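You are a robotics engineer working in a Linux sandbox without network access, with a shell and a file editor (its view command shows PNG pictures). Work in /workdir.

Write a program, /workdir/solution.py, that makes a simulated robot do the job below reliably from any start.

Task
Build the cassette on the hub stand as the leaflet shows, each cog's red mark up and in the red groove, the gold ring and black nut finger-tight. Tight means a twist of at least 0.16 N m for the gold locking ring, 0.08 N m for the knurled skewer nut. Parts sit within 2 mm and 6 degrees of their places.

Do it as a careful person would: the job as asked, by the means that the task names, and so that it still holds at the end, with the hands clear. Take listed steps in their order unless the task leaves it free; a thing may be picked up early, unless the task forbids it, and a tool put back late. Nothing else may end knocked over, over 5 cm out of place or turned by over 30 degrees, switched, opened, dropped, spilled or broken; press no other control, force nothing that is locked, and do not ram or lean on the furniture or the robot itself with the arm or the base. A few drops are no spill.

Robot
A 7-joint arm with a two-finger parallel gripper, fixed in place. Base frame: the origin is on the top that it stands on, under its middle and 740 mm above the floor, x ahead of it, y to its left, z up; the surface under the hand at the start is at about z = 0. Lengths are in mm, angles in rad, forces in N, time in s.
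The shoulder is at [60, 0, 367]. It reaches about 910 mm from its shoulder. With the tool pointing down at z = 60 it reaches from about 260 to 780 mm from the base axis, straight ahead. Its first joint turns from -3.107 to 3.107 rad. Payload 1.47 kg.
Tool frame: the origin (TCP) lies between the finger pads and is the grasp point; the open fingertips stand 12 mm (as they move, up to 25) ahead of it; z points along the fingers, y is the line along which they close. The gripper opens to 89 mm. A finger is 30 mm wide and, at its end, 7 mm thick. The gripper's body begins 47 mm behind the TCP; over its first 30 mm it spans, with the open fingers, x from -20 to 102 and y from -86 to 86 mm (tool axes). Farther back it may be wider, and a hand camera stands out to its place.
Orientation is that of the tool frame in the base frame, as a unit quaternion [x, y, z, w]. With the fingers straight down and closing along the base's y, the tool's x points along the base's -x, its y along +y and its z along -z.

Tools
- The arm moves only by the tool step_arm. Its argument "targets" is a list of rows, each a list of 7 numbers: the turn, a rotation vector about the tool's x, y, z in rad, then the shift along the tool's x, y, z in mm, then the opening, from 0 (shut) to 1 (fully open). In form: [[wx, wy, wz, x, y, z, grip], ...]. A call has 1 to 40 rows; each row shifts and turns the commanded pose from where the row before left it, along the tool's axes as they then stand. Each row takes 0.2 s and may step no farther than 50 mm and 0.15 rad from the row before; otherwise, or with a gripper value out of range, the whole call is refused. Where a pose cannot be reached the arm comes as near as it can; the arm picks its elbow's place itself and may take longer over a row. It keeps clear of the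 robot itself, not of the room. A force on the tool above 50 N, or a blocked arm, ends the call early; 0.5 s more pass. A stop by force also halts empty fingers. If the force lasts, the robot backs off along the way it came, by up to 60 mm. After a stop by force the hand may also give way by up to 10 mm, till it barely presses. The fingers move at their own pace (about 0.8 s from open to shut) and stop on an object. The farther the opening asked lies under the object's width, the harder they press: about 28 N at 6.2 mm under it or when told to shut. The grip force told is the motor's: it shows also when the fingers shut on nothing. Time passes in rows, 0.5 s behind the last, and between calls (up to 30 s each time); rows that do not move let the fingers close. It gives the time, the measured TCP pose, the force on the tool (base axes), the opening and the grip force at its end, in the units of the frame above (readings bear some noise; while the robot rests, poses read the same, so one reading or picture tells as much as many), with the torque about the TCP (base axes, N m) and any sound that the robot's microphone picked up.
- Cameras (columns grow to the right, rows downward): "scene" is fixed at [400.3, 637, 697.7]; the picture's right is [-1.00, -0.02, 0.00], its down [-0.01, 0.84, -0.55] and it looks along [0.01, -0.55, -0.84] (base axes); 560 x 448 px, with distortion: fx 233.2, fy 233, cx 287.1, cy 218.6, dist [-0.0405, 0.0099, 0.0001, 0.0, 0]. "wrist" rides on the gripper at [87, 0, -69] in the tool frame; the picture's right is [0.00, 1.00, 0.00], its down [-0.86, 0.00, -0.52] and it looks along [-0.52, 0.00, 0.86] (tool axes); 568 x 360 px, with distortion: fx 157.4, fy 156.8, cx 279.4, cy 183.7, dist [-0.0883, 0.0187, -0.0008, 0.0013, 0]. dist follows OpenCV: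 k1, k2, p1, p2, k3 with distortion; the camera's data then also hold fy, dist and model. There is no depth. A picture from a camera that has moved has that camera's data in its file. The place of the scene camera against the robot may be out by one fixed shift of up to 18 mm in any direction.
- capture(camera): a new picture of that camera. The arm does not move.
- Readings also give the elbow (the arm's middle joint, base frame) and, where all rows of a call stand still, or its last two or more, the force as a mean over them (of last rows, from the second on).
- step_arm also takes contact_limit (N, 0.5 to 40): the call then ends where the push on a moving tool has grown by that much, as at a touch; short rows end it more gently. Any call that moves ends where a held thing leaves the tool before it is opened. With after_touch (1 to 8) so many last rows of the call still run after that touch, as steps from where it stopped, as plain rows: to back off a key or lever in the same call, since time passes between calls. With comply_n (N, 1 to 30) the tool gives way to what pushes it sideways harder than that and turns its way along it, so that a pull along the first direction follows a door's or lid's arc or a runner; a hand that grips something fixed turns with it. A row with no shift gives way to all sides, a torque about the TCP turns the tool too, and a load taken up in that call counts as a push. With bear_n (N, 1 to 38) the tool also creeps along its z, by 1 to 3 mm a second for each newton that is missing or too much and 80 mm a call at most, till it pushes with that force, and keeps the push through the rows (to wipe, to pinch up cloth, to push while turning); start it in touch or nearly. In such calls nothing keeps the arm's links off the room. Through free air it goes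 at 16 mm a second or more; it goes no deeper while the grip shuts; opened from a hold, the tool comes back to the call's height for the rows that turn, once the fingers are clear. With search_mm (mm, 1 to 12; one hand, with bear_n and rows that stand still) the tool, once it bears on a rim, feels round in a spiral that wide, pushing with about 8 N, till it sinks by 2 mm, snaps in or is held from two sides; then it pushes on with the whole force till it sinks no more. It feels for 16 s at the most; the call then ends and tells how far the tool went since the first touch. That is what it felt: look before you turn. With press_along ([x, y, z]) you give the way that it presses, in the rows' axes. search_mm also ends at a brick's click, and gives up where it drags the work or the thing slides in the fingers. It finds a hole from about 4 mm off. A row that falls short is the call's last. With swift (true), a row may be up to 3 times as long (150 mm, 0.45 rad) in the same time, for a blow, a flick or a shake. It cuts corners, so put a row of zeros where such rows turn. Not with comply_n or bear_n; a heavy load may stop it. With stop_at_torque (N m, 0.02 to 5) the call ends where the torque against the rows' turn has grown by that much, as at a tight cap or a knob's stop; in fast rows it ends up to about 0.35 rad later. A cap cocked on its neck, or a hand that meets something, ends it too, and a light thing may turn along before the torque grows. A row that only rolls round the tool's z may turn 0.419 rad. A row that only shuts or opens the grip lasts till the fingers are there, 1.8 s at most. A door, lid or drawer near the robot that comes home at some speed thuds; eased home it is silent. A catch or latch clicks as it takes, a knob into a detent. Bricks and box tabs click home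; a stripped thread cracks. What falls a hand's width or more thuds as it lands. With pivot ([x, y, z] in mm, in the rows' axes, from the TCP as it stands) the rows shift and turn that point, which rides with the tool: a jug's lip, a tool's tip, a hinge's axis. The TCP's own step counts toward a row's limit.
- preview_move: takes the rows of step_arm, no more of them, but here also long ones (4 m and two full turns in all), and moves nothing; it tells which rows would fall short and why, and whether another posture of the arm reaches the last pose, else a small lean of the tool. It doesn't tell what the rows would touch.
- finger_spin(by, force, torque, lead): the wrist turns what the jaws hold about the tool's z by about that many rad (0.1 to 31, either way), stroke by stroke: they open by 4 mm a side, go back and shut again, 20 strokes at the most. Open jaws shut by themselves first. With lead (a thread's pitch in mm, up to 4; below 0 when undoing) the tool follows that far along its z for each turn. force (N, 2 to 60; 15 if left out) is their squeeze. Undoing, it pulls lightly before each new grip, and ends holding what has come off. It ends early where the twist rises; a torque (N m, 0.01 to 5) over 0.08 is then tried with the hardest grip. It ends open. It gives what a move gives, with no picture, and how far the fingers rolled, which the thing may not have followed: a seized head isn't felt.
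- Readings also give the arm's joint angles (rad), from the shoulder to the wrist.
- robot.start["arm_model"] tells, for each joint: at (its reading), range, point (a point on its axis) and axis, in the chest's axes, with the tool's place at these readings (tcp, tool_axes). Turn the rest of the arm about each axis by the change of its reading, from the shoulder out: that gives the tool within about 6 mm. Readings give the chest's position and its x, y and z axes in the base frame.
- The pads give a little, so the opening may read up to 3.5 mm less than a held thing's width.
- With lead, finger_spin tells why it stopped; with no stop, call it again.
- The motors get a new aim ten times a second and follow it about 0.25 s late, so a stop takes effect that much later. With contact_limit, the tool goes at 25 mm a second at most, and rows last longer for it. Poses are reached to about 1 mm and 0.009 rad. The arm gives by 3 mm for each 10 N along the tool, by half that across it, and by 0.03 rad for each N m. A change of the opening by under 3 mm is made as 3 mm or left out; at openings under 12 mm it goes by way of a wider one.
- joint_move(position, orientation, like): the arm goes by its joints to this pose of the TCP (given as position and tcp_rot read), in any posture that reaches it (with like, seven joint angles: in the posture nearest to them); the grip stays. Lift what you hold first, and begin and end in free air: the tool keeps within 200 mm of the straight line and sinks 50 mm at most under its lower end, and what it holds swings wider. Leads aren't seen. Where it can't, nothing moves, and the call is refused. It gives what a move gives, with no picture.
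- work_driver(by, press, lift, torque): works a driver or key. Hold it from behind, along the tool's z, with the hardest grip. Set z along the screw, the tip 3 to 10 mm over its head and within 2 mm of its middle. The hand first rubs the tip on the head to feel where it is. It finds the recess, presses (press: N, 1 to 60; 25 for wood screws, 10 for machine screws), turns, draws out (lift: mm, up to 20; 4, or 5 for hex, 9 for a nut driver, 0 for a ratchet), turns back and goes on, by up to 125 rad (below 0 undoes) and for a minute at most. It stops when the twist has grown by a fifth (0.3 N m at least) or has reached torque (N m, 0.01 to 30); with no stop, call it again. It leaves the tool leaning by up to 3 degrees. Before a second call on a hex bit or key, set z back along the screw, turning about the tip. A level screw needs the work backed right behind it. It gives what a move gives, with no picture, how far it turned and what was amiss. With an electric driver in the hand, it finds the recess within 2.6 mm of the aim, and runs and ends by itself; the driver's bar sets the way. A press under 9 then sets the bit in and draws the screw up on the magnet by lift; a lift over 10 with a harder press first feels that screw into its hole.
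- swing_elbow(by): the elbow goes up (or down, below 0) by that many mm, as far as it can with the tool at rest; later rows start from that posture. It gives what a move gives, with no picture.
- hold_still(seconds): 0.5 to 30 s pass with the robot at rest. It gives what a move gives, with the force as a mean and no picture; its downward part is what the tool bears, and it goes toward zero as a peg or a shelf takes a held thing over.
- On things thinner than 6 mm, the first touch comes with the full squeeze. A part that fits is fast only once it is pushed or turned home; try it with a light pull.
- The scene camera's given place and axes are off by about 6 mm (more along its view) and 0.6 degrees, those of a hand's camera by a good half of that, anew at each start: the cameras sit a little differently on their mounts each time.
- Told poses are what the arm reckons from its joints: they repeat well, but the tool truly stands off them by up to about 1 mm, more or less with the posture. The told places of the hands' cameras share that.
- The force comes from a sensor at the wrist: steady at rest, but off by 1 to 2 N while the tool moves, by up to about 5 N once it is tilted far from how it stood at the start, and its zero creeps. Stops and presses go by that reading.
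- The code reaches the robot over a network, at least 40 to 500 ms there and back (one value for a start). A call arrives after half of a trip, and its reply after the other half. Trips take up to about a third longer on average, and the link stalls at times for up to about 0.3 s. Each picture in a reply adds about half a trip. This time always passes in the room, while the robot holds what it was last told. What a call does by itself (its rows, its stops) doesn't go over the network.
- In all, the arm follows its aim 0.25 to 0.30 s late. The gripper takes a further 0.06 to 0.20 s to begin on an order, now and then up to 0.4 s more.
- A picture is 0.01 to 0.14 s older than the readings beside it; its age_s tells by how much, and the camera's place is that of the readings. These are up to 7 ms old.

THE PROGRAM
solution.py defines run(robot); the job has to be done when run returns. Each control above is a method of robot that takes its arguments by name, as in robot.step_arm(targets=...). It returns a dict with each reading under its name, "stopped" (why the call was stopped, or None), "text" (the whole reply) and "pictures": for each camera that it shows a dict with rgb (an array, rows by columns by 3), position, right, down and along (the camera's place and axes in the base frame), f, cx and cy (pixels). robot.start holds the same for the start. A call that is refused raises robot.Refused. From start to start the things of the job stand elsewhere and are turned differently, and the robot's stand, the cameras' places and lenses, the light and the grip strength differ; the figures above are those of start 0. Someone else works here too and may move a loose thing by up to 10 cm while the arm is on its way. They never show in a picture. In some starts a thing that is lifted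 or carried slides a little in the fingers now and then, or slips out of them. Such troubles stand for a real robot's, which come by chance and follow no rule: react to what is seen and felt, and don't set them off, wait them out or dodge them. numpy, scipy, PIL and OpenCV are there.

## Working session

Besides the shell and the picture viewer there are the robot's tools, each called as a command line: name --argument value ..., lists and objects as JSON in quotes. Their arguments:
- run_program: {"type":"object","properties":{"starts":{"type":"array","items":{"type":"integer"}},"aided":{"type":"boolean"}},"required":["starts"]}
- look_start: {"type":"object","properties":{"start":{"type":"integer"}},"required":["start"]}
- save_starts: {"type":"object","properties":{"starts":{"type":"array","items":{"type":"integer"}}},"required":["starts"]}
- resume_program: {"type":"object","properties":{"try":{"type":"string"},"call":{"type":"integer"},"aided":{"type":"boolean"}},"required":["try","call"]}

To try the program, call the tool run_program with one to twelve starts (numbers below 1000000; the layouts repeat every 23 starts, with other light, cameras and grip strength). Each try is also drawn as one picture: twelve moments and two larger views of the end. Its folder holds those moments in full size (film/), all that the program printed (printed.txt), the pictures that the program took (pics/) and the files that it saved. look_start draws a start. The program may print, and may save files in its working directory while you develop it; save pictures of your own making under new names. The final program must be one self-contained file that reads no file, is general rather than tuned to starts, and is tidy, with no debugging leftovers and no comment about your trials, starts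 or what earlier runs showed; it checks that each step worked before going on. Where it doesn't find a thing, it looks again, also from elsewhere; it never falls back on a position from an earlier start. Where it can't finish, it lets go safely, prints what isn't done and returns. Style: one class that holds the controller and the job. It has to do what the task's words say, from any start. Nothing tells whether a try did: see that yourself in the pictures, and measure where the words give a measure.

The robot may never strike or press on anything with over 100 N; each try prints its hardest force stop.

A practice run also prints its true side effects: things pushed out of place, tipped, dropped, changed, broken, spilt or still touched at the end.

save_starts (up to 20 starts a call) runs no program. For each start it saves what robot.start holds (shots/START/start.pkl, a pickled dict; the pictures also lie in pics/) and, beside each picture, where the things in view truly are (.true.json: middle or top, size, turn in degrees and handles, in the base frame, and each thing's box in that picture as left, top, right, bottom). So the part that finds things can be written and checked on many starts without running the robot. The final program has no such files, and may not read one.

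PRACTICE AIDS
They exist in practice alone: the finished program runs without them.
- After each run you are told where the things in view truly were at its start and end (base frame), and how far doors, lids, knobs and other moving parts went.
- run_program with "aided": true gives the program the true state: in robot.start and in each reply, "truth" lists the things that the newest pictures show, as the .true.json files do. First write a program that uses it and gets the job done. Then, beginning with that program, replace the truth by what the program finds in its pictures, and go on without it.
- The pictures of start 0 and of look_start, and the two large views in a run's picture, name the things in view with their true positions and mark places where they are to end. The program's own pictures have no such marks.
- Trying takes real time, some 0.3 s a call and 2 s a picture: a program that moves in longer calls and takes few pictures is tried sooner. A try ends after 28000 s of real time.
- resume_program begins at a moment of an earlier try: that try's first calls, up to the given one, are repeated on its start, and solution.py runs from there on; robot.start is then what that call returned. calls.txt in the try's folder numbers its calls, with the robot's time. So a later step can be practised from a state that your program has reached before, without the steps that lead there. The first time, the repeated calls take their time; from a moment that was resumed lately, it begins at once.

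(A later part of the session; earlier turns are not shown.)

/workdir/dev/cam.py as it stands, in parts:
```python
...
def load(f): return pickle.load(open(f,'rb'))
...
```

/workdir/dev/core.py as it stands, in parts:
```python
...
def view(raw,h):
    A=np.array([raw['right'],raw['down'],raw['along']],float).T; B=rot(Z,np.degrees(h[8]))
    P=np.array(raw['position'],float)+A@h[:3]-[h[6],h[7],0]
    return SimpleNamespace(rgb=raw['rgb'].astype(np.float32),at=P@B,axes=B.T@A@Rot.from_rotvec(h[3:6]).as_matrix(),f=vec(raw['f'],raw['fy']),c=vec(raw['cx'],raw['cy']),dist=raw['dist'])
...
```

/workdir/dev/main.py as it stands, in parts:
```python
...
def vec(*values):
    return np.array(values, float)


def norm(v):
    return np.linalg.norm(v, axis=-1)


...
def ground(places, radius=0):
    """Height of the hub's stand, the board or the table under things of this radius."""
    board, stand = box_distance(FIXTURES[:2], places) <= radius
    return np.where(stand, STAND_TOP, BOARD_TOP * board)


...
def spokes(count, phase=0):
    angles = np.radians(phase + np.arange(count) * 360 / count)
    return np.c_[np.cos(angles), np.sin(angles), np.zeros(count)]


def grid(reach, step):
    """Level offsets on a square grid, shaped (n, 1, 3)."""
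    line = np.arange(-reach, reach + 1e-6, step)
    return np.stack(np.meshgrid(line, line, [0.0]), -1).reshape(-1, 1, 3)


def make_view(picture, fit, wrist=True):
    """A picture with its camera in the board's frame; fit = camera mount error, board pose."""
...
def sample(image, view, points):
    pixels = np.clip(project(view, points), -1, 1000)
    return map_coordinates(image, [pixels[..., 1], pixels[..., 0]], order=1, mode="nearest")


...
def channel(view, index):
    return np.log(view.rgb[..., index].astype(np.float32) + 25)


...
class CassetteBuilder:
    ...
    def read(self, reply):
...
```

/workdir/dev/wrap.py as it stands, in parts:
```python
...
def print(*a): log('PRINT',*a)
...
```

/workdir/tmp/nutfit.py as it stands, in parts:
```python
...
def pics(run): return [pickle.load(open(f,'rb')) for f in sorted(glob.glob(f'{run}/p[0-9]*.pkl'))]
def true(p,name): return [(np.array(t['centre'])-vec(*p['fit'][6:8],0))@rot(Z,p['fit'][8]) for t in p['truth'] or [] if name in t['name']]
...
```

```bash
cd /workdir && cat dev/wrap.py && cat dev/e2.py && ls tmp && cat tmp/nutfit.py tmp/t.py tmp/show.py tmp/l.sh tmp/probe.py
```

```text
import pickle, sys, traceback, copy
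np.set_printoptions(suppress=True,linewidth=200)
LOG=open('log.txt','w'); STATES=open('states.pkl','wb'); _print=print
def log(*a): _print(*a,file=LOG,flush=True)
def print(*a): log('PRINT',*a)
def fm(v,n=1): return '('+' '.join(f'{x:.{n}f}' for x in v)+')'
SKIP=('time','position','tcp_rot','force','wrist_torque','finger_gap','grasp_force','joint angles','elbow','chest position','chest axes','mean force',"joints allow a turn about the tool's z of")
HOMES=[p.home for p in kit()]+[vec(-95,70,25)]
class Dev(CassetteBuilder):
    n=0; truth=None; tag=''
    def restore(s,run,n):
        f=open(f'/workdir/runs/{run}/states.pkl','rb')
        while True:
            try: d=pickle.load(f)
            except EOFError: break
            if d['n']>n: break
            s.__dict__.update(d)
        CassetteBuilder.read(s,s.reply); return s
    def read(s,o):
        new=o is not getattr(s,'reply',None); super().read(o)
        if not new: return
        s.n+=1
        pickle.dump({k:v for k,v in s.__dict__.items() if k not in('robot','reply','truth')},STATES); STATES.flush()
        st=[f.name for f in traceback.extract_stack()[:-1] if f.name not in('send','follow','glide','arrive')]
        near=norm(s.part()[:2])<26 and s.holding() and 'screw' not in st
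        log(s.n,f"{o['time']:.0f}s",'/'.join(st[-2:]) if st[-1] in('feel','grip','jump','search') else st[-1],('H' if near else 'P')+fm(s.part() if near else s.p),'e'+fm(s.p-s.aim[0]) if norm(s.p-s.aim[0])<9 and not o['stopped'] else '','F'+fm(s.force),f'T{s.twist:.2f} q7 {s.joints[6]:.1f}' if 'screw' in st else '','g',o['finger_gap'],'STOP' if o['stopped'] else '',*[l.replace('the commanded pose is now the measured one','=M')[:150] for l in o['text'].split('\n') if l.split(':')[0] not in SKIP and 'as much as was asked' not in l])
    def picture(s,camera='wrist'):
        o=s.robot.capture(camera=camera); s.n+=1; s.truth=o.get('truth'); r=o['pictures'][camera]
        pickle.dump(dict(raw=r,camera=camera,fit=s.fit,p=s.p,R=s.axes,truth=s.truth,gap=s.gap,tag=s.tag,by=traceback.extract_stack()[-3].name),open(f'p{s.n:03d}.pkl','wb')); return r
    def things(s,name):
        return [(t,(np.array(t['centre'])-s.origin)@s.board) for t in s.truth or [] if name in t['name']]
    def tru(s,zmin=110,cam='wrist',name=''):
        if 'truth' not in s.robot.start: return
        s.picture(cam)
        for t,c in s.things(name):
            if c[2]>zmin: log('   TRUE',t['name'].replace(' tooth cog',''),fm(c-HUB),'yaw',round(wrap(t['yaw']-s.fit[8]),1),'tilt',t['tilt'],t['foot_top_z'],'mine',fm(s.part()),*['hub'+fm((c-HUB)[:2]) for t,c in s.things('hub stand')])
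    def survey(s):
        super().survey(); log('fit',fm(s.fit,3))
    def feel_centre(s,z,play):
        s.tru(s.part()[2]-9); o=super().feel_centre(z,play); log('OFFSET',fm(o[:2])); return o
    def feel_depth(s,part):
        h=s.held_at; super().feel_depth(part); log('DEPTH',round((s.held_at-h)[2],1))
    def mount(s,part):
        log('==',part.name); s.tag=part.name; super().mount(part)
    def finish(s,part):
        super().finish(part)
        if part.kind in('ring','nut'): s.tru(160)
    def find(s,part):
        super().find(part); log('FOUND',fm(part.middle),part.turn,[t['name']+fm(c) for t,c in s.things('') if norm(c-part.middle)<15])
def run(robot): Dev(robot).build()

def run(robot):
    s=Dev(robot)
    fit,s.model=pickle.load(open('/workdir/runs/023_start44/state.pkl','rb')); s.set_frame(fit); s.opening=0
    axes=rot(Y,-10)@down(0); s.held_axes=axes.T@rot(Y,-5)@rot([0,-1,1],180); s.held_at=(HUB+[1.1,.6,212.2]-s.p)@s.axes*[1,0,1]
    s.aim=s.over_hub(.9,.6,212)
    s.glide((*s.over_hub(0,0,181),16)); F0=s.force
    out=[]
    for a in (-90,-80,-70,-60,-10,0,10,20,70,80,90,180):
        way=rot(Z,a)@X
        s.follow([(*s.over_hub(*(way*11.5)[:2],181),5),(*s.over_hub(*(way*20)[:2],181),2.2)],contact_limit=2.5); q=s.part()
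        out.append(f'{heading(q):.0f}:{norm(q[:2]):.1f}')
    log('RES skewer',*out); out=[]
    s.glide((*s.over_hub(0,0,181),16),(*s.over_hub(0,0,166.3),8))
    for a in (0,-10,-20,-80,-90,-100,-160,-170,180):
        way=rot(Z,a)@X
        s.follow([(*s.over_hub(*(way*6)[:2],166.3),5),(*s.over_hub(*(way*15)[:2],166.3),2.2)],contact_limit=2.5); q=s.part()
        out.append(f'{heading(q):.0f}:{norm(q[:2]):.1f}@{q[2]:.1f}')
    log('RES nut',*out)
    rng=np.random.default_rng(1)
    for yaw,n,sp in ((0,16,.6),(2,8,.3),(-2,8,.3),(4,6,.3),(-4,6,.3)):
        out=[]; A=rot(Z,yaw); c=np.zeros(2)
        s.arrive((*s.over_hub(0,0,167,A),5))
        for k in range(n):
            t=rng.uniform(-sp,sp,2)
            s.follow([(at_height(s.aim[0],167),s.aim[1],3),(*s.over_hub(*(t+c),167,A),5),(*s.over_hub(*(t+c),160.5,A),3.3)])
            q=s.part(); c+=.6*(t-q[:2])
            out.append(fm([*q,heading((s.axes@s.held_axes)[:,0]),(s.force-F0)[2]]))
        log('RES yaw',yaw,*out)
        s.follow([(at_height(s.aim[0],167),s.aim[1],3)])
X.npy
coarse.py
kin.py
kin2.py
l.py
l.sh
lg.sh
m.png
m.py
mont.py
nutfit.py
nuts.py
pics1.pkl
pics10.pkl
pics7.pkl
probe.py
sc0.png
sc1.png
show.py
st10.pkl
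t.py
t2.py
t3.py
t4.py
v.png
v2.png
exec(open('dev/main.py').read())
import pickle,glob,sys
np.set_printoptions(suppress=True,linewidth=200)
def pics(run): return [pickle.load(open(f,'rb')) for f in sorted(glob.glob(f'{run}/p[0-9]*.pkl'))]
def true(p,name): return [(np.array(t['centre'])-vec(*p['fit'][6:8],0))@rot(Z,p['fit'][8]) for t in p['truth'] or [] if name in t['name']]
def measure(view,middle):
    red=channel(view,0); rays=spokes(48)
    tries=middle+grid(16,1)
    middle=tries[(sample(red,view,tries+rays*16)-sample(red,view,tries+rays*7.5)).mean(1).argmax(),0]
    reach=np.arange(5,19,.1)
    for _ in range(3):
        prof=sample(red,view,middle+rays[:,None]*reach[:,None])
        edge=gaussian_filter1d(prof,6,axis=1,order=1,mode='nearest')
        r=reach[edge.argmax(1)]
        odd=(r[:24]-r[24:])/2
        d=least_squares(lambda d:rays[:24,:2]@d-odd,[0,0],loss='soft_l1',f_scale=.2).x
        middle=middle+at_height(d,0)
    return middle,np.percentile(r,[10,50,90]).round(1)
if __name__=='__main__':
  for run in sys.argv[1:]:
    P=[p for p in pics(run) if p['tag']=='the nut']
    T=[c for p in P[:3] for c in true(p,'nut')] or [vec(-108,231,22)]
    v=make_view(P[2]['raw'],P[2]['fit']); m,r=measure(v,T[0]+[3,2,0]); print(run,((m-T[0])@P[2]['R']).round(2),r)
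__name__='x'
exec(open('tmp/nutfit.py').read())
src=open('dev/main.py').read().replace("return places[peaks][np.argsort(-score[peaks])]","return np.c_[places[peaks],score[peaks]][np.argsort(-score[peaks])]").replace("return middle, (contrast","return middle, np.round([contrast.mean(1).max(),np.median(abs(fit.fun)),np.median(radius)],2), (contrast")
exec(src)
for r in sorted(glob.glob('runs/02[23]_*')):
    P=[p for p in pics(r) if p['tag']=='the nut']; T=([c for p in P for c in true(p,'nut')] or [vec(-108,231,22)])[0]
    print(r[-2:],T.round(),[(int(a[0]),int(a[1]),round(float(a[3]),2)) for a in CassetteBuilder.spot_nut(None,[make_view(p['raw'],p['fit']) for p in P[:2]])[:3]],end=' ')
    m=CassetteBuilder.measure_nut(make_view(P[2]['raw'],P[2]['fit']),P[2]['p']-65*Z); print((m[0]-T).round(1),*m[1:])
import pickle,sys,cv2,numpy as np
# usage: show.py scale cols run/pNNN ...
s=float(sys.argv[1]); c=int(sys.argv[2])
ims=[]
for f in sys.argv[3:]:
    im=pickle.load(open(f'runs/{f}.pkl','rb'))['raw']['rgb']; im=cv2.resize(im,(int(568*s),int(360*s)),interpolation=cv2.INTER_CUBIC); ims.append(im)
while len(ims)%c: ims.append(ims[0]*0)
cv2.imwrite('tmp/m.png',np.vstack([np.hstack(ims[i:i+c]) for i in range(0,len(ims),c)])[...,::-1])
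#!/bin/bash
# usage: l.sh run from-pattern [to-pattern]
sed -n "/== .*$2/,/== .*${3:-ZZZ}/p" runs/$1/log.txt | grep -v -E "survey|/jump|reach_over|let_go|withdraw|feel_centre|feel_depth H" | sed -e 's/stopped in row [0-9]*: //' -e 's/mount_//; s/the tool went since the first touch//; s/  */ /g' | cut -c1-150
import re,sys
for r in sys.argv[1:]:
  for blk in open(f'runs/{r}/log.txt').read().split('== ')[1:]:
    L=blk.split('\n')
    print(L[0][-12:],*[re.search(r'[HP](\(.*?\))',l).group(1) for l in L if 'feel_centre' in l and 'STOP' in l],*[l[:1]+l[6:] for l in L if l[:5] in('OFFSE','DEPTH')],*['T'+re.search(r'\(.*?\)',l).group(0)[:-7]+re.search(r'mine (\(.*?\))',l).group(1)[:-7] for l in L if 'TRUE' in l][:1],'S'*blk.count('/search'),'W'*blk.count('twist_on'),*[l[-30:] for l in L if 'PRINT' in l][:2])
```

```bash
cd /workdir && cat > tmp/t5.py <<'E'
__name__='x'
exec(open('tmp/nutfit.py').read())
for r in sorted(glob.glob('runs/02[236]_*')):
    F=sorted(glob.glob(f'{r}/p[0-9]*.pkl'))
    P=[(f[-8:-4],pickle.load(open(f,'rb'))) for f in F]
    print(r[5:],[(n,p['by'] if 'by' in p else '',p['p'].round().astype(int).tolist()) for n,p in P if 'nut' in p['tag']][2:])
E
python3 tmp/t5.py; cat runs/026_start37/calls.txt | tail -50 | cut -c1-100 | head -30; grep -n "== the skewer" -A12 runs/026_start37/log.txt | cut -c1-150
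```

```text
022_start23 [('p121', 'find_nut', [-107, 225, 88]), ('p129', 'screw', [1, 192, 226]), ('p132', 'grip', [1, 192, 225]), ('p138', 'grip', [-1, 192, 224]), ('p144', 'grip', [0, 192, 223]), ('p150', 'grip', [0, 192, 224]), ('p156', 'grip', [0, 191, 223]), ('p162', 'grip', [1, 192, 218]), ('p168', 'grip', [-1, 191, 221]), ('p174', 'grip', [1, 193, 218]), ('p180', 'grip', [-1, 190, 220]), ('p186', 'grip', [0, 192, 216]), ('p193', 'grip', [2, 194, 220]), ('p200', 'grip', [0, 192, 219]), ('p207', 'grip', [2, 191, 220]), ('p214', 'grip', [-1, 192, 213]), ('p215', 'screw', [-1, 192, 213])]
022_start26 [('p201', 'find_nut', [-356, -87, 75]), ('p209', 'screw', [0, 192, 203]), ('p212', 'grip', [1, 192, 202]), ('p218', 'grip', [0, 192, 202]), ('p224', 'grip', [0, 192, 200]), ('p230', 'grip', [0, 192, 200]), ('p236', 'grip', [0, 192, 199]), ('p242', 'grip', [0, 192, 198]), ('p248', 'grip', [0, 192, 198]), ('p254', 'grip', [0, 192, 197]), ('p260', 'grip', [1, 192, 197]), ('p266', 'grip', [-1, 193, 197]), ('p272', 'grip', [0, 191, 197]), ('p278', 'grip', [0, 193, 198]), ('p284', 'grip', [0, 192, 197]), ('p290', 'grip', [-1, 191, 197]), ('p296', 'grip', [0, 192, 197]), ('p302', 'grip', [0, 192, 197]), ('p306', 'screw', [0, 192, 198])]
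022_start27 [('p117', 'find_nut', [-25, 70, 87]), ('p125', 'screw', [1, 192, 222]), ('p128', 'grip', [0, 192, 221]), ('p135', 'grip', [1, 192, 222]), ('p141', 'grip', [0, 192, 222]), ('p147', 'grip', [-1, 193, 216]), ('p153', 'grip', [0, 192, 222]), ('p159', 'grip', [0, 192, 214]), ('p165', 'grip', [0, 192, 216]), ('p171', 'grip', [0, 192, 216]), ('p177', 'grip', [0, 191, 215]), ('p184', 'grip', [0, 193, 215]), ('p191', 'grip', [0, 192, 216]), ('p192', 'screw', [0, 192, 216])]
022_start42 [('p112', 'find_nut', [21, 58, 87]), ('p120', 'screw', [0, 192, 214]), ('p123', 'grip', [0, 192, 213]), ('p129', 'grip', [0, 191, 212]), ('p135', 'grip', [0, 192, 211]), ('p141', 'grip', [0, 192, 212]), ('p147', 'grip', [0, 192, 210]), ('p153', 'grip', [0, 192, 209]), ('p159', 'grip', [0, 192, 208]), ('p165', 'grip', [0, 192, 208]), ('p172', 'grip', [0, 192, 208]), ('p173', 'screw', [0, 192, 208])]
023_start35 [('p307', 'find_nut', [-126, 218, 88]), ('p316', 'screw', [-2, 192, 210]), ('p434', 'run', [0, 60, 260]), ('p435', 'run', [0, 60, 260])]
023_start36 [('p296', 'find_nut', [106, 213, 87]), ('p304', 'run', [1, 60, 260]), ('p305', 'run', [1, 60, 260])]
023_start37 [('p296', 'find_nut', [-96, 254, 87]), ('p304', 'screw', [0, 192, 217]), ('p428', 'run', [0, 60, 260]), ('p429', 'run', [0, 60, 260])]
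023_start38 [('p245', 'find_nut', [-44, 79, 87]), ('p253', 'screw', [-1, 192, 210]), ('p371', 'run', [-1, 59, 260]), ('p372', 'run', [-1, 59, 260])]
023_start39 [('p251', 'find_nut', [54, -44, 75]), ('p255', 'find_nut', [232, 241, 86]), ('p259', 'find_nut', [-190, 242, 87])]
023_start40 [('p273', 'find_nut', [104, 198, 88]), ('p281', 'run', [0, 60, 260]), ('p282', 'run', [0, 60, 260])]
023_start41 [('p253', 'find_nut', [24, 92, 87]), ('p262', 'screw', [5, 193, 214]), ('p270', 'run', [0, 60, 260]), ('p271', 'run', [0, 60, 260])]
023_start43 [('p243', 'find_nut', [-39, 68, 87]), ('p251', 'screw', [1, 192, 210]), ('p332', 'screw', [0, 192, 204]), ('p335', 'let_go', [-1, 192, 240])]
023_start44 [('p285', 'find_nut', [116, 120, 87]), ('p293', 'screw', [0, 192, 210]), ('p411', 'run', [0, 60, 260]), ('p412', 'run', [0, 60, 260])]
023_start47 [('p293', 'find_nut', [100, 279, 76]), ('p297', 'find_nut', [-195, 242, 86]), ('p305', 'run', [0, 60, 260]), ('p306', 'run', [0, 60, 260])]
023_start53 [('p292', 'find_nut', [140, 160, 88]), ('p300', 'screw', [0, 192, 210]), ('p404', 'screw', [-1, 192, 204]), ('p407', 'let_go', [-1, 192, 240])]
023_start54 [('p292', 'find_nut', [121, 134, 88]), ('p301', 'screw', [-1, 192, 210]), ('p417', 'run', [0, 60, 259]), ('p418', 'run', [0, 60, 259])]
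026_start37 [('p375', 'find', [-104, 250, 86]), ('p379', 'find', [-190, 273, 87]), ('p386', 'find', [130, 90, 260]), ('p388', 'find', [-130, 90, 260]), ('p391', 'find', [-103, 251, 85]), ('p395', 'find', [-191, 273, 87]), ('p402', 'find', [130, 90, 261]), ('p404', 'find', [-129, 90, 260]), ('p407', 'find', [-104, 251, 86]), ('p411', 'find', [-190, 273, 87]), ('p420', 'find', [130, 90, 260]), ('p422', 'find', [-130, 90, 260]), ('p425', 'find', [-105, 251, 85]), ('p429', 'find', [-192, 274, 87]), ('p436', 'find', [130, 91, 259]), ('p438', 'find', [-131, 90, 260]), ('p441', 'find', [-104, 251, 86]), ('p445', 'find', [-179, 245, 87])]
026_start41 []
401 761.6 s step_arm
402 761.7 s capture
403 764.3 s step_arm
404 764.4 s capture
405 767.7 s joint_move
406 769.5 s step_arm
407 769.5 s capture
408 771.4 s step_arm
409 773.7 s joint_move
410 775.3 s step_arm
411 775.4 s capture
412 778.1 s step_arm
413 780.7 s step_arm
414 781.7 s step_arm
415 782.9 s step_arm
416 783.7 s step_arm
417 785.7 s step_arm
418 787.4 s joint_move
419 789.1 s step_arm
420 789.2 s capture
421 791.8 s step_arm
422 791.8 s capture
423 795.2 s joint_move
424 797.6 s step_arm
425 797.6 s capture
426 799.7 s step_arm
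427 802.0 s joint_move
428 803.6 s step_arm
429 803.6 s capture
430 806.8 s step_arm
405:== the skewer nut
406-367 710s withdraw P(0.4 191.5 270.2) e(-0.1 0.3 0.2) F(-0.6 0.4 0.0)  g 46.8 
407-368 712s find/jump P(-0.1 99.4 270.1)  F(-0.5 0.3 0.2)  g 46.8 
408-369 714s find P(130.0 89.5 261.2) e(0.0 -0.5 1.2) F(-0.7 0.4 -0.1)  g 88.9 
409-371 717s find P(-129.3 90.3 259.9) e(0.7 0.3 -0.1) F(-0.5 0.4 0.2)  g 88.9 
410-373 720s find/jump P(-104.1 251.2 270.1)  F(-0.4 0.0 0.1)  g 88.9 
411-374 722s find P(-104.0 250.2 86.0) e(0.5 -0.7 0.5) F(-0.6 0.2 0.4)  g 88.9 
412-376 724s withdraw P(-104.5 250.6 240.4) e(-0.0 -0.3 0.4) F(-0.5 0.5 0.0)  g 88.9 
413-377 726s find/jump P(-189.5 273.0 270.1)  F(-0.2 0.4 0.0)  g 88.9 
414-378 728s find P(-190.1 273.4 87.2) e(-0.1 0.4 0.2) F(-0.7 0.3 0.2)  g 88.9 
415-FOUND (-186.2 275.3 22.0) 0.0 []
416-380 730s reach_over P(-185.1 275.7 63.8) e(1.1 0.4 -0.2) F(-0.4 0.7 0.0)  g 30.2 
417-381 732s take/feel P(-185.2 274.6 53.2)  F(-0.5 0.3 0.2)  g 30.2 STOP
```

```bash
cd /workdir && python3 tmp/show.py 1.3 2 026_start37/p370 026_start37/p372 026_start37/p375 023_start37/p296 023_start47/p293 023_start39/p251
```

```text
(no output)
```

View /workdir/tmp/m.png

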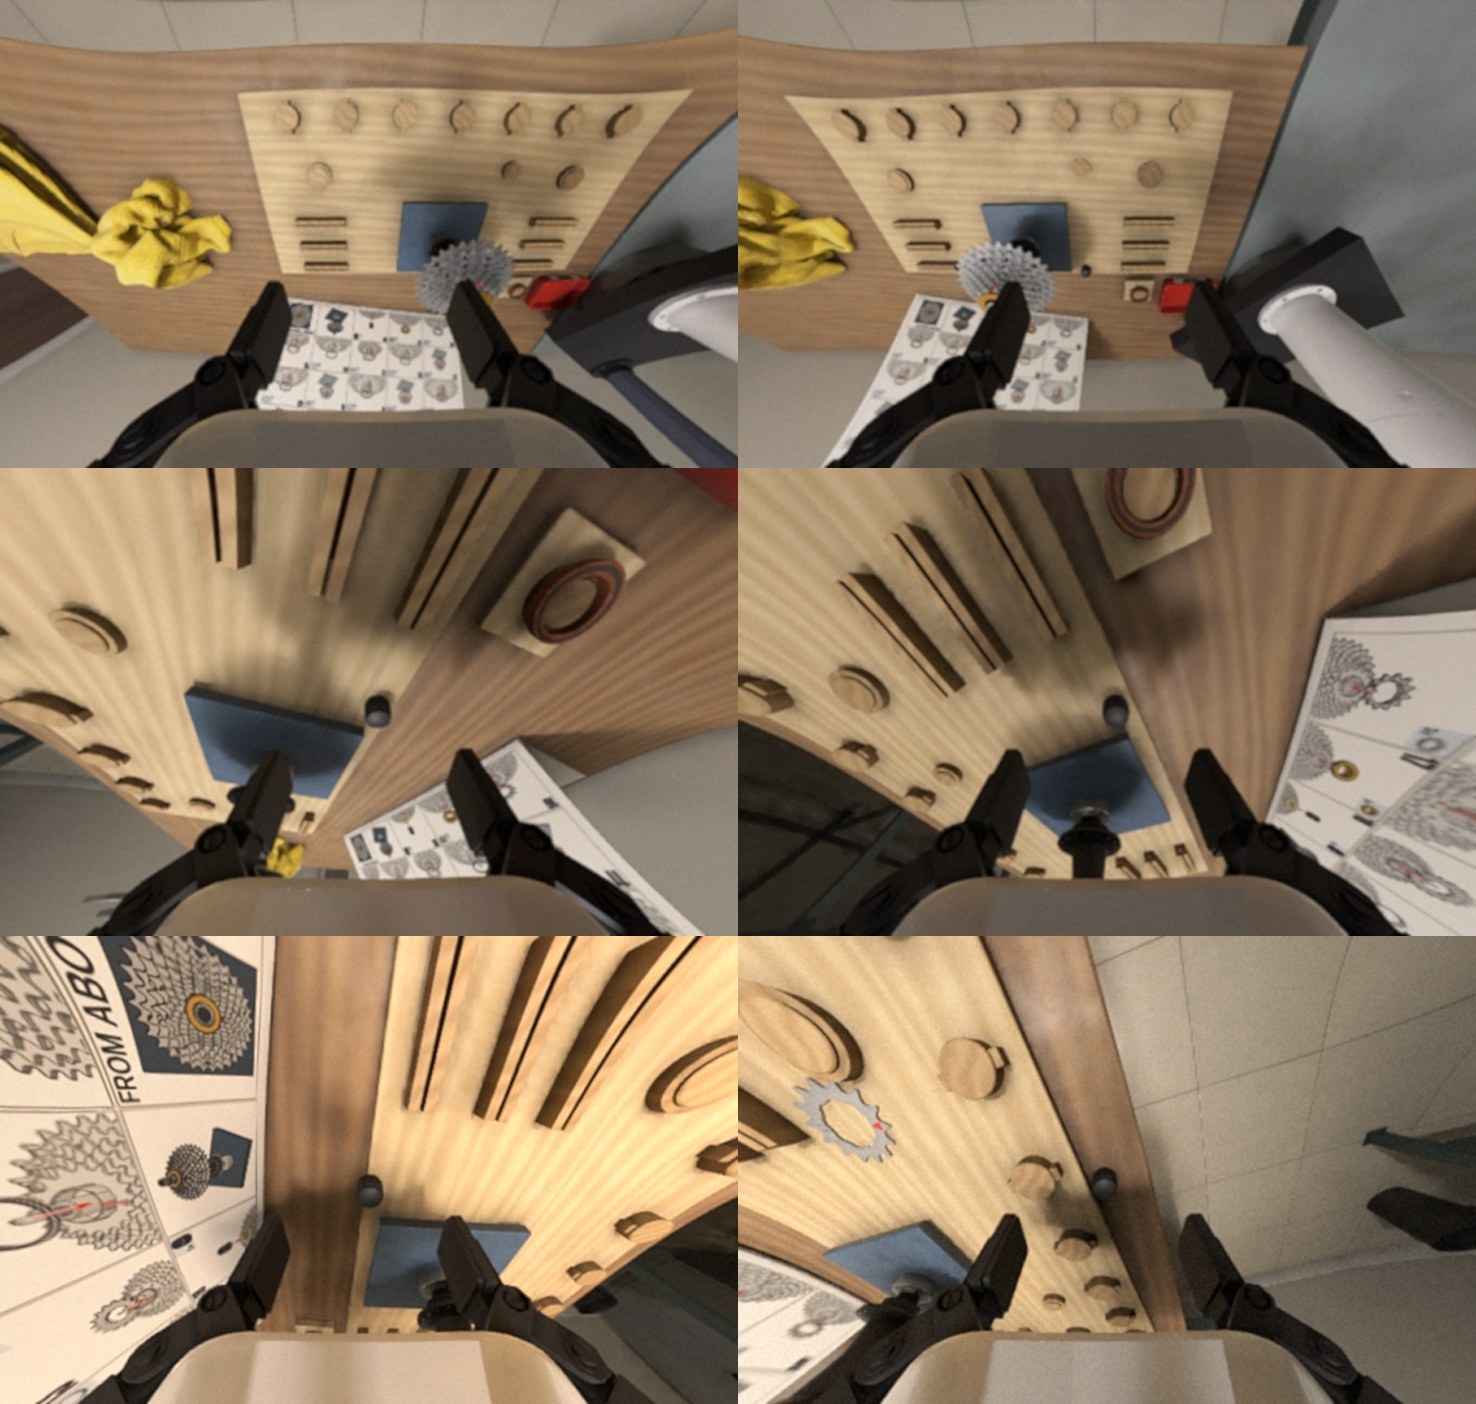

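```bash
cd /workdir && cat > tmp/t5.py <<'E'
__name__='x'
exec(open('tmp/nutfit.py').read())
def measure_nut(view, middle):
        red, rays, reach = channel(view, 0), spokes(48), np.arange(5, 19, 0.1)
        sight=(middle-view.at)/norm(middle-view.at)
        facing = rays @ Rotation.align_vectors([-sight],[Z])[0].as_matrix().T
        facing = facing - np.outer(facing[:,2]/sight[2], sight)
        tries = middle + grid(22, 1)
        contrast = np.sort(sample(red, view, tries + facing * 15),1)[:,12] - np.sort(sample(red, view, tries + facing * 7),1)[:,40]
        middle = tries[contrast.argmax(), 0]
        for _ in range(3):
            profile = sample(red, view, middle + facing[:, None] * reach[:, None])
            radius = reach[gaussian_filter1d(profile, 6, axis=1, order=1, mode="nearest").argmax(1)]
            fit = least_squares(lambda shift: rays[:24, :2] @ shift - (radius[:24] - radius[24:]) / 2,
                                [0, 0], loss="soft_l1", f_scale=0.2)
            middle = middle + fit.x@facing[[0,12]]
        w=red-channel(view,2)
        return middle, np.round([contrast.max(), np.median(abs(fit.fun)), *np.percentile(radius,[20,50,80]), np.median(sample(w,view,middle+facing*15))-np.median(sample(w,view,middle+facing*5))],2)
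for r in sorted(glob.glob('runs/02[236]_*')):
    for p in [p for p in pics(r) if 'nut' in p['tag'] and p['p'][2]<100][:4]:
        T=(true(p,'nut') or [vec(-108,231,22)])[0]
        g=p['p']+p['R'][:,2]*20-45*Z; g[2]=10+ground(g,7)
        m,f=measure_nut(make_view(p['raw'],p['fit']),g); print(r[5:],T.round(),(m-T).round(1),f)
E
python3 tmp/t5.py
```

```text
022_start23 [-108.  231.   22.] [ 2.1 -0.8  0. ] [ 0.57  0.21  9.6  10.65 11.7   0.28]
022_start26 [ 89. -58.  10.] [-461.6  -43.2    0. ] [-0.02  1.43  7.04  9.1  13.26  0.  ]
022_start27 [-23.  72.  22.] [ 0.5 -0.2  0. ] [ 0.65  0.1  10.2  11.4  11.9   0.32]
022_start42 [18. 59. 22.] [-0.1 -0.4  0. ] [ 0.47  0.14  9.94 11.15 11.8   0.31]
023_start35 [-124.  225.   22.] [-0.8 -0.7  0. ] [ 0.52  0.16  9.5  10.9  11.9   0.33]
023_start36 [105. 221.  22.] [0.1 0.9 0. ] [ 0.42  0.18 10.   11.25 12.06  0.32]
023_start37 [-96. 262.  22.] [ 0.2 -0.1  0. ] [ 0.35  0.11  9.9  11.05 12.1   0.31]
023_start38 [-44.  78.  22.] [1.2 0.7 0. ] [ 0.45  0.22  9.74 10.8  11.4   0.33]
023_start39 [ 51. -46.  10.] [-15.9   2.3   0. ] [ 0.11  1.08  9.4  11.25 15.32  0.08]
023_start39 [ 51. -46.  10.] [158.  303.3  12. ] [ 0.01  0.62  8.2  10.2  13.42 -0.01]
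023_start39 [ 51. -46.  10.] [-236.3  281.8   12. ] [ 0.2   2.14  8.3  10.4  16.98  0.03]
023_start40 [102. 207.  22.] [-0.1 -0.6  0. ] [ 0.45  0.16 10.24 11.6  12.8   0.34]
023_start41 [22. 93. 22.] [0.  0.1 0. ] [ 0.57  0.11  9.84 11.2  12.1   0.23]
023_start43 [-41.  68.  22.] [ 1.1 -0.8  0. ] [ 0.61  0.05 10.1  11.2  11.76  0.29]
023_start44 [114. 119.  22.] [-0.2  0.5  0. ] [ 0.44  0.09 10.08 11.45 12.2   0.32]
023_start47 [100. 273.  22.] [0.3 0.5 0. ] [ 0.33  0.2  10.5  11.65 12.26  0.34]
023_start47 [100. 273.  22.] [-273.8  -25.3    0. ] [ 0.15  0.23  8.34 10.4  12.74 -0.12]
023_start53 [142. 163.  22.] [-0.  -0.2  0. ] [ 0.54  0.1  10.02 11.25 12.    0.34]
023_start54 [122. 139.  22.] [-0.5 -0.6  0. ] [ 0.38  0.12 10.08 11.4  12.    0.34]
026_start37 [-96. 262.  22.] [ 0.5 -0.3  0. ] [ 0.38  0.23  9.94 11.5  12.5   0.3 ]
026_start37 [-96. 262.  22.] [-91.9  13.2   0. ] [ 0.43  0.26 10.14 11.35 13.76  0.07]
026_start37 [-96. 262.  22.] [ 0.3 -0.3  0. ] [ 0.36  0.28  9.94 11.7  12.4   0.3 ]
026_start37 [-96. 262.  22.] [-92.3  13.1   0. ] [ 0.4   0.18  9.54 10.85 13.6   0.07]
```

```bash
cd /workdir && for k in 1 2.5; do echo k $k; sed -e "s/red, rays, reach = channel(view, 0),/red, rays, reach = cv2.GaussianBlur((1+$k)*channel(view, 0)-$k*channel(view,2),(0,0),.8),/; s/w=red-channel/w=channel(view,0)-channel/" tmp/t5.py > tmp/t6.py; python3 tmp/t6.py | cut -c10-; done; python3 tmp/t.py | cut -c1-110
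```

```text
k 1
23 [-108.  231.   22.] [ 2.  -0.7  0. ] [ 0.7   0.25  9.5  10.7  11.6   0.28]
26 [ 89. -58.  10.] [-461.1  -44.9    0. ] [ 0.    1.76  7.64  9.5  13.56  0.  ]
27 [-23.  72.  22.] [ 0.5 -0.3  0. ] [ 0.88  0.1   9.9  11.2  11.7   0.32]
42 [18. 59. 22.] [-0.1 -0.4  0. ] [ 0.73  0.15  9.8  11.05 11.6   0.31]
35 [-124.  225.   22.] [-0.9 -0.7  0. ] [ 0.77  0.15  9.44 10.75 11.76  0.33]
36 [105. 221.  22.] [0.2 0.9 0. ] [ 0.56  0.2   9.74 11.2  11.9   0.32]
37 [-96. 262.  22.] [-0.  -0.1  0. ] [ 0.69  0.16  9.7  10.95 11.96  0.31]
38 [-44.  78.  22.] [1.3 0.6 0. ] [ 0.68  0.21  9.64 10.65 11.26  0.33]
39 [ 51. -46.  10.] [-1.   1.7  0. ] [ 0.43  0.28 11.5  12.15 13.46  0.32]
39 [ 51. -46.  10.] [171.9 288.6  12. ] [-0.01  1.34  9.5  10.7  15.12 -0.01]
39 [ 51. -46.  10.] [-231.7  284.5   12. ] [ 0.2   1.32  7.78  9.2  13.22 -0.02]
40 [102. 207.  22.] [ 0.3 -0.6  0. ] [ 0.7   0.1  10.04 11.3  12.36  0.34]
41 [22. 93. 22.] [0.1 0.1 0. ] [ 0.73  0.07  9.72 11.2  11.8   0.23]
43 [-41.  68.  22.] [ 1.1 -0.8  0. ] [ 0.88  0.14  9.94 11.1  11.6   0.29]
44 [114. 119.  22.] [-0.2  0.5  0. ] [ 0.7   0.1   9.94 11.4  12.06  0.32]
47 [100. 273.  22.] [0.3 0.5 0. ] [ 0.58  0.11 10.34 11.4  12.1   0.34]
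47 [100. 273.  22.] [-273.1  -25.3    0. ] [ 0.11  0.54  8.7  10.35 12.4  -0.11]
53 [142. 163.  22.] [-0.1 -0.1  0. ] [ 0.83  0.13  9.9  11.1  11.9   0.34]
54 [122. 139.  22.] [-0.4 -0.6  0. ] [ 0.61  0.12  9.88 11.2  11.9   0.34]
37 [-96. 262.  22.] [ 0.4 -0.4  0. ] [ 0.68  0.32  9.78 11.5  12.36  0.29]
37 [-96. 262.  22.] [-90.9  13.4   0. ] [ 0.43  0.22  9.84 10.65 12.56  0.08]
37 [-96. 262.  22.] [ 0.3 -0.3  0. ] [ 0.69  0.3   9.74 11.55 12.3   0.3 ]
37 [-96. 262.  22.] [-93.8  13.3   0. ] [ 0.41  0.12 10.04 11.05 13.86  0.07]
k 2.5
23 [-108.  231.   22.] [ 1.6 -0.3  0. ] [ 1.06  0.17  9.38 11.25 11.7   0.27]
26 [ 89. -58.  10.] [-445.6  -12.3    0. ] [-0.06  1.11  6.6   9.8  12.02 -0.  ]
27 [-23.  72.  22.] [ 0.5 -0.1  0. ] [ 1.23  0.15  9.64 10.75 11.26  0.32]
42 [18. 59. 22.] [-0.1 -0.3  0. ] [ 1.12  0.18  9.5  10.6  11.4   0.31]
35 [-124.  225.   22.] [-0.8 -0.7  0. ] [ 1.25  0.24  9.08 10.3  11.56  0.33]
36 [105. 221.  22.] [-0.1  0.9  0. ] [ 0.85  0.22  9.4  10.95 11.66  0.32]
37 [-96. 262.  22.] [ 0.1 -0.2  0. ] [ 1.19  0.18  9.34 10.65 11.7   0.31]
38 [-44.  78.  22.] [1.4 0.6 0. ] [ 1.05  0.26  9.14 10.4  10.76  0.33]
39 [ 51. -46.  10.] [-1.   1.2  0. ] [ 0.88  0.36 11.   11.6  12.66  0.32]
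39 [ 51. -46.  10.] [173.3 280.6  12. ] [ 0.03  0.93  7.58  9.1  12.48  0.02]
39 [ 51. -46.  10.] [-232.   276.8   12. ] [ 0.24  0.88 10.54 12.2  15.4   0.05]
40 [102. 207.  22.] [ 0.  -0.6  0. ] [ 0.86  0.08  9.64 10.95 12.    0.34]
41 [22. 93. 22.] [0.1 0.2 0. ] [ 0.88  0.08  9.6  11.05 11.6   0.23]
43 [-41.  68.  22.] [ 1.1 -0.8  0. ] [ 1.23  0.18  9.64 10.75 11.26  0.29]
44 [114. 119.  22.] [-0.4  0.4  0. ] [ 1.11  0.1   9.64 11.   11.8   0.32]
47 [100. 273.  22.] [0.2 0.6 0. ] [ 1.    0.12 10.04 11.1  11.8   0.34]
47 [100. 273.  22.] [-273.3  -25.3    0. ] [ 0.05  1.72  9.68 10.9  13.38 -0.11]
53 [142. 163.  22.] [-0.3 -0.1  0. ] [ 1.21  0.13  9.64 10.6  11.66  0.34]
54 [122. 139.  22.] [-0.6 -0.6  0. ] [ 1.    0.17  9.5  10.9  11.6   0.34]
37 [-96. 262.  22.] [ 0.4 -0.5  0. ] [ 1.18  0.39  9.44 11.2  12.22  0.29]
37 [-96. 262.  22.] [-91.9  13.5   0. ] [ 0.46  0.2   9.84 10.45 12.66  0.07]
37 [-96. 262.  22.] [ 0.2 -0.4  0. ] [ 1.15  0.33  9.44 11.35 12.1   0.3 ]
37 [-96. 262.  22.] [-94.3  13.5   0. ] [ 0.44  0.38  9.14 10.8  13.36  0.07]
23 [-108.  231.   22.] [(-106, 222, 0.7)] [ 1.7 -0.6  0.5] [ 0.94  0.21 11.35] True
26 [ 89. -58.  10.] [(78, -54, 0.35), (-188, 280, 0.23)] [-456.4  -40.3    0.3] [ 0.36  0.5  12.2 ] True
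27 [-23.  72.  22.] [(-22, 72, 0.56)] [ 0.5 -0.4  0.3] [ 0.87  0.15 11.9 ] True
42 [18. 59. 22.] [(20, 58, 0.6), (-188, 278, 0.16)] [ 0.  -0.5  0.3] [ 0.8   0.17 11.7 ] True
35 [-124.  225.   22.] [(-126, 218, 0.48), (-194, 278, 0.2), (172, 240, 0.19)] [-1.1 -0.6  0.5] [ 0.85  0.13 1
36 [105. 221.  22.] [(106, 214, 0.6), (-176, 240, 0.26), (230, 240, 0.24)] [0.2 0.9 0.1] [ 0.74  0.18 11.8 ] T
37 [-96. 262.  22.] [(-96, 254, 0.45), (176, 240, 0.18), (-192, 278, 0.18)] [-0.2 -0.   0.3] [ 0.78  0.09 11.5
38 [-44.  78.  22.] [(-44, 78, 0.59), (176, 240, 0.18)] [1.3 0.5 0.3] [ 0.81  0.22 11.65] True
39 [ 51. -46.  10.] [(54, -44, 0.36), (-192, 278, 0.17), (174, 240, 0.15)] [-0.8  1.6 -0.1] [ 0.55  0.61 13.15
40 [102. 207.  22.] [(104, 198, 0.61), (172, 240, 0.24), (-230, 240, 0.19)] [ 0.3 -0.6  0.5] [ 0.74  0.18 12.3
41 [22. 93. 22.] [(24, 92, 0.53), (152, 158, 0.23), (202, -2, 0.23)] [-0.   0.2 -0.1] [ 0.77  0.1  11.75] True
43 [-41.  68.  22.] [(-40, 68, 0.6), (-190, 280, 0.18), (176, 240, 0.15)] [ 1.2 -1.   0.3] [ 0.88  0.12 11.75]
44 [114. 119.  22.] [(116, 120, 0.56), (174, 240, 0.16), (-190, 240, 0.15)] [-0.4  0.5 -0.2] [ 0.77  0.09 12.1
47 [100. 273.  22.] [(102, 268, 0.45), (-194, 278, 0.29)] [ -7.5  -0.7 -11.1] [ 0.51  0.17 13.5 ] True
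53 [142. 163.  22.] [(140, 160, 0.52), (-192, 278, 0.25), (-200, 240, 0.21)] [ 0.3 -0.2  0.6] [ 0.84  0.15 11.
54 [122. 139.  22.] [(120, 134, 0.61), (176, 240, 0.21), (-188, 280, 0.19)] [-0.1 -0.7  0.7] [ 0.7  0.1 12. ] 
```

```bash
cd /workdir && sed -n '/== spacer 1/,/== spacer 2/p' runs/026_start41/log.txt | cut -c1-220; python3 tmp/probe.py 026_start37 026_start41
```

```text
== spacer 1
13 22s reach_over P(229.7 0.1 62.1) e(0.2 0.1 -0.3) F(0.2 -0.1 -0.4)  g 52.0 
14 24s take/feel P(229.9 -0.4 41.0) e(0.4 -0.4 0.6) F(-0.0 -0.1 0.6)  g 52.0 
15 25s take/grip P(229.9 -0.6 41.2) e(0.5 -0.6 0.8) F(-0.0 -0.1 0.5)  g 41.2 
16 29s carry H(0.2 0.5 220.2) e(0.2 0.5 0.7) F(0.4 -0.2 0.2)  g 41.2 
   TRUE cog spacer (0.7 0.2 220.0) yaw -0.1 tilt 0 [218.0, 222.0] mine (0.2 0.5 220.2)
18 30s feel_centre H(0.9 0.1 181.3) e(0.9 0.1 0.3) F(0.0 0.0 0.0)  g 41.2 
19 32s feel_centre H(0.8 16.4 180.9)  F(0.2 -0.6 -0.2)  g 41.2 STOP
20 36s feel_centre H(-14.4 -8.5 182.3)  F(0.2 0.3 0.1)  g 41.2 STOP
21 38s feel_centre H(11.5 -7.1 179.8)  F(-0.1 -0.1 -0.3)  g 41.2 STOP
OFFSET (-2.0 1.0)
22 40s feel_depth H(-0.1 1.6 171.8) e(-0.1 -0.7 0.3) F(0.2 -0.0 0.5)  g 41.2 
23 42s feel_depth/feel H(-0.2 2.0 163.9)  F(-0.0 -0.3 0.9)  g 41.2 STOP
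DEPTH -0.6
24 43s mount_spacer H(-1.5 2.3 165.1) e(0.8 -0.1 2.4) F(-1.3 0.1 4.1)  g 41.2 
25 45s mount_spacer H(-1.2 -0.6 163.8) e(1.0 2.0 0.7) F(2.3 3.0 1.0)  g 41.2 
26 47s mount_spacer H(0.3 -0.0 161.8) e(-2.5 0.2 -1.2) F(-6.2 -0.8 1.7)  g 41.2 
27 48s mount_spacer H(0.6 -0.0 161.3) e(0.5 0.0 0.6) F(-0.3 0.0 0.0)  g 41.2 
28 51s mount_spacer/feel H(0.2 -0.0 131.8)  F(-0.3 -0.3 0.3)  g 41.2 STOP
29 53s let_go/grip P(-4.1 192.9 149.4) e(-0.1 0.0 0.0) F(-0.1 -0.4 0.1)  g 49.1 
30 54s withdraw P(-4.2 193.1 239.7) e(-0.2 0.2 -0.3) F(-0.1 -0.1 0.0)  g 49.1 
== the 32-tooth cog
31 57s reach_over P(191.7 253.4 177.8) e(-0.4 1.4 -0.4) F(-0.1 -0.1 -0.4)  g 20.0 
32 58s reach_over P(192.2 251.0 178.0) e(0.2 -1.0 -0.2) F(0.2 -0.1 0.5)  g 20.0 
33 61s take/feel P(193.1 252.4 126.9) e(1.0 0.4 0.2) F(-0.1 -0.5 0.2)  g 20.0 
34 62s take/grip P(193.1 252.0 128.1) e(1.0 -0.0 1.4) F(0.0 -0.5 0.3)  g 1.6 
35 70s carry H(0.1 -0.9 222.6) e(0.0 -0.9 0.4) F(0.5 -0.9 -1.7)  g 1.6 
36 70s fetch_racked/jump H(0.4 0.2 212.2)  F(-0.1 -0.8 -1.8)  g 1.6 
   TRUE thirty two (-1.3 0.3 212.0) yaw 1.9 tilt 0 [210.0, 213.0] mine (0.4 0.2 212.2)
38 72s feel_centre H(0.7 -0.0 183.4) e(0.7 -0.0 0.3) F(-0.0 -0.4 -1.7)  g 1.6 
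39 74s feel_centre H(0.2 14.8 182.7)  F(-0.3 -0.8 -1.6)  g 1.6 STOP
40 76s feel_centre H(-12.4 -8.0 182.6)  F(0.7 -0.4 -2.0)  g 1.6 STOP
41 79s feel_centre H(11.7 -6.0 183.1)  F(-0.9 -0.3 -2.0)  g 1.6 STOP
OFFSET (-1.0 0.6)
42 80s mount_cog H(-0.2 -0.6 168.8) e(-0.3 -0.6 1.0) F(-0.1 -0.6 -1.6)  g 1.6 
43 82s mount_cog/feel H(0.3 -0.7 163.8)  F(-0.2 -0.8 0.4)  g 1.6 STOP
44 90s mount_cog/search H(-0.1 -0.2 130.6)  F(-0.7 0.0 -0.1)  g 1.6 STOP the tool went since the first touch: [-2.1, 0.3, -30.0] stopped in row 2: it sank and bears again, or is held from two sides; =M
45 90s sinks/feel H(0.2 -0.2 130.6)  F(0.5 -0.5 0.4)  g 1.6 STOP
46 92s let_go P(5.0 141.4 137.3) e(-0.0 -0.2 -0.2) F(-0.2 -0.5 -0.6)  g 8.1 
47 94s withdraw P(-50.8 60.3 219.1) e(-0.8 0.3 -0.9) F(0.1 -0.5 0.2)  g 8.1 
48 97s withdraw/jump P(0.2 10.2 130.2)  F(0.6 0.2 0.0)  g 8.1 
== spacer 2
spacer 1 (-0.2 16.0 180.9) (-13.7 -8.2 181.2) (14.0 -8.1 179.8) O (0.2 -0.0) D0.8 T(-0.0 0.3(-0.5 -0.1  
32-tooth cog (-0.0 14.6 182.7) (-12.3 -7.6 183.1) (12.5 -6.8 182.9) O (-0.2 0.2) T(-0.0 0.3(0.6 0.2  
spacer 2 (0.2 15.7 181.3) (-13.4 -8.1 181.4) (14.3 -8.4 181.1) O (0.5 -0.2) D0.2 T(-1.4 0.1(-0.2 0.4  
28-tooth cog (-0.2 14.5 183.1) (-12.2 -7.0 182.9) (12.6 -7.0 182.8) O (0.2 0.2) T(-0.7 -0.5(0.1 -0.6 S 
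spacer 3 (-0.2 15.4 181.2) (-13.5 -8.2 181.4) (14.4 -7.8 180.6) O (0.3 -0.4) D0.2 T(-1.4 0.1(-0.6 0.0  
24-tooth cog (-0.1 14.4 182.6) (-12.7 -6.9 183.3) (12.5 -6.9 183.2) O (-0.1 0.0) T(-0.7 -0.5(-0.3 -0.7 S 
spacer 4 (-0.2 15.5 180.9) (-13.8 -8.1 181.6) (14.1 -8.3 180.1) O (0.2 -0.5) D0.5 T(-1.4 0.1(-1.1 0.6  
21-tooth cog (0.1 14.3 183.3) (-12.2 -7.0 183.0) (13.0 -6.8 182.8) O (0.4 -0.0) T(-0.7 -0.5(-0.3 -0.5 S 
spacer 5 (-0.2 15.8 180.9) (-13.4 -8.3 181.8) (14.2 -8.3 180.9) O (0.4 -0.2) D0.8 T(-0.8 0.9(-0.4 1.0  
18-tooth cog (-0.0 13.9 183.1) (-12.1 -7.4 183.0) (12.9 -7.0 183.3) O (0.3 -0.4) T(-0.7 -0.5(0.3 -0.5  
spacer 6 (-0.2 15.8 181.0) (-13.2 -8.2 181.6) (14.1 -8.2 179.7) O (0.4 -0.1) D0.4 T(-0.0 0.3(-0.2 0.8  
16-tooth cog (-0.3 14.3 183.1) (-12.0 -7.0 182.1) (12.2 -7.3 183.8) O (0.2 0.2) T(-0.7 -0.5(0.0 0.2  
spacer 7 (0.4 15.7 181.3) (-13.5 -8.3 181.3) (14.2 -7.8 180.7) O (0.2 -0.2) D-0.2 T(-0.0 0.3(0.3 0.6  
14-tooth cog (-0.0 14.2 180.7) (-12.2 -7.4 181.1) (12.4 -7.2 180.8) O (0.0 -0.1) D0.1 T(-0.0 0.3(-0.2 0.7  
12-tooth cog (0.8 14.3 183.4) (-12.7 -6.8 184.3) (12.7 -6.9 183.3) O (0.0 -0.1) D-0.0 T(1.5 -1.0(1.2 -1.0  
he gold ring (-0.7 9.3 185.3) (-7.4 -4.8 185.9) (9.3 -5.3 186.0) O (1.1 -0.2) T(-1.4 0.1(-0.3 0.2  
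e skewer nut   ingers met something beside it ingers met something beside it
spacer 1 (0.8 16.4 180.9) (-14.4 -8.5 182.3) (11.5 -7.1 179.8) O (-2.0 1.0) D-0.6 T(0.7 0.2(0.2 0.5  
32-tooth cog (0.2 14.8 182.7) (-12.4 -8.0 182.6) (11.7 -6.0 183.1) O (-1.0 0.6) T(-1.3 0.3(0.4 0.2 S 
spacer 2 (-0.1 17.1 181.1) (-13.2 -7.1 181.5) (13.4 -8.1 180.2) O (0.4 1.2) D0.5 T(-4.3 0.4(-0.8 0.0  
28-tooth cog (0.6 15.4 182.8) (-15.4 -9.2 183.0) (9.0 -4.3 183.3) O (-4.8 1.4) T(1.7 -0.9(0.8 -0.1 S 
spacer 3 (0.2 17.2 181.1) (-13.0 -7.0 181.1) (13.3 -7.9 181.4) O (0.5 1.4) D0.3 T(-4.3 0.4(0.0 0.0  
24-tooth cog   d pose is now the measured one -tooth cog: it is not in sight
```

```bash
cd /workdir
ls runs/026_start41/p*.pkl | tr '\n' ' '; python3 tmp/show.py 1.3 2 026_start41/p017 026_start41/p089 && python3 - <<'E'
import pickle,glob
for f in sorted(glob.glob('/workdir/runs/026_start37/p[0-9]*.pkl'))[:22]:
    p=pickle.load(open(f,'rb')); print(f[-8:-4],p['p'].round(),p['tag'],end='; ')
E
```

```text
runs/026_start41/p003.pkl runs/026_start41/p005.pkl runs/026_start41/p007.pkl runs/026_start41/p009.pkl runs/026_start41/p011.pkl runs/026_start41/p017.pkl runs/026_start41/p037.pkl runs/026_start41/p053.pkl runs/026_start41/p072.pkl runs/026_start41/p088.pkl runs/026_start41/p110.pkl runs/026_start41/p112.pkl runs/026_start41/p117.pkl runs/026_start41/p119.pkl runs/026_start41/p124.pkl runs/026_start41/p126.pkl runs/026_start41/p131.pkl runs/026_start41/p133.pkl Traceback (most recent call last):
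  File "/workdir/tmp/show.py", line 6, in <module>
    im=pickle.load(open(f'runs/{f}.pkl','rb'))['raw']['rgb']; im=cv2.resize(im,(int(568*s),int(360*s)),interpolation=cv2.INTER_CUBIC); ims.append(im)
                   ~~~~^^^^^^^^^^^^^^^^^^^^^^
FileNotFoundError: [Errno 2] No such file or directory: 'runs/026_start41/p089.pkl'
```

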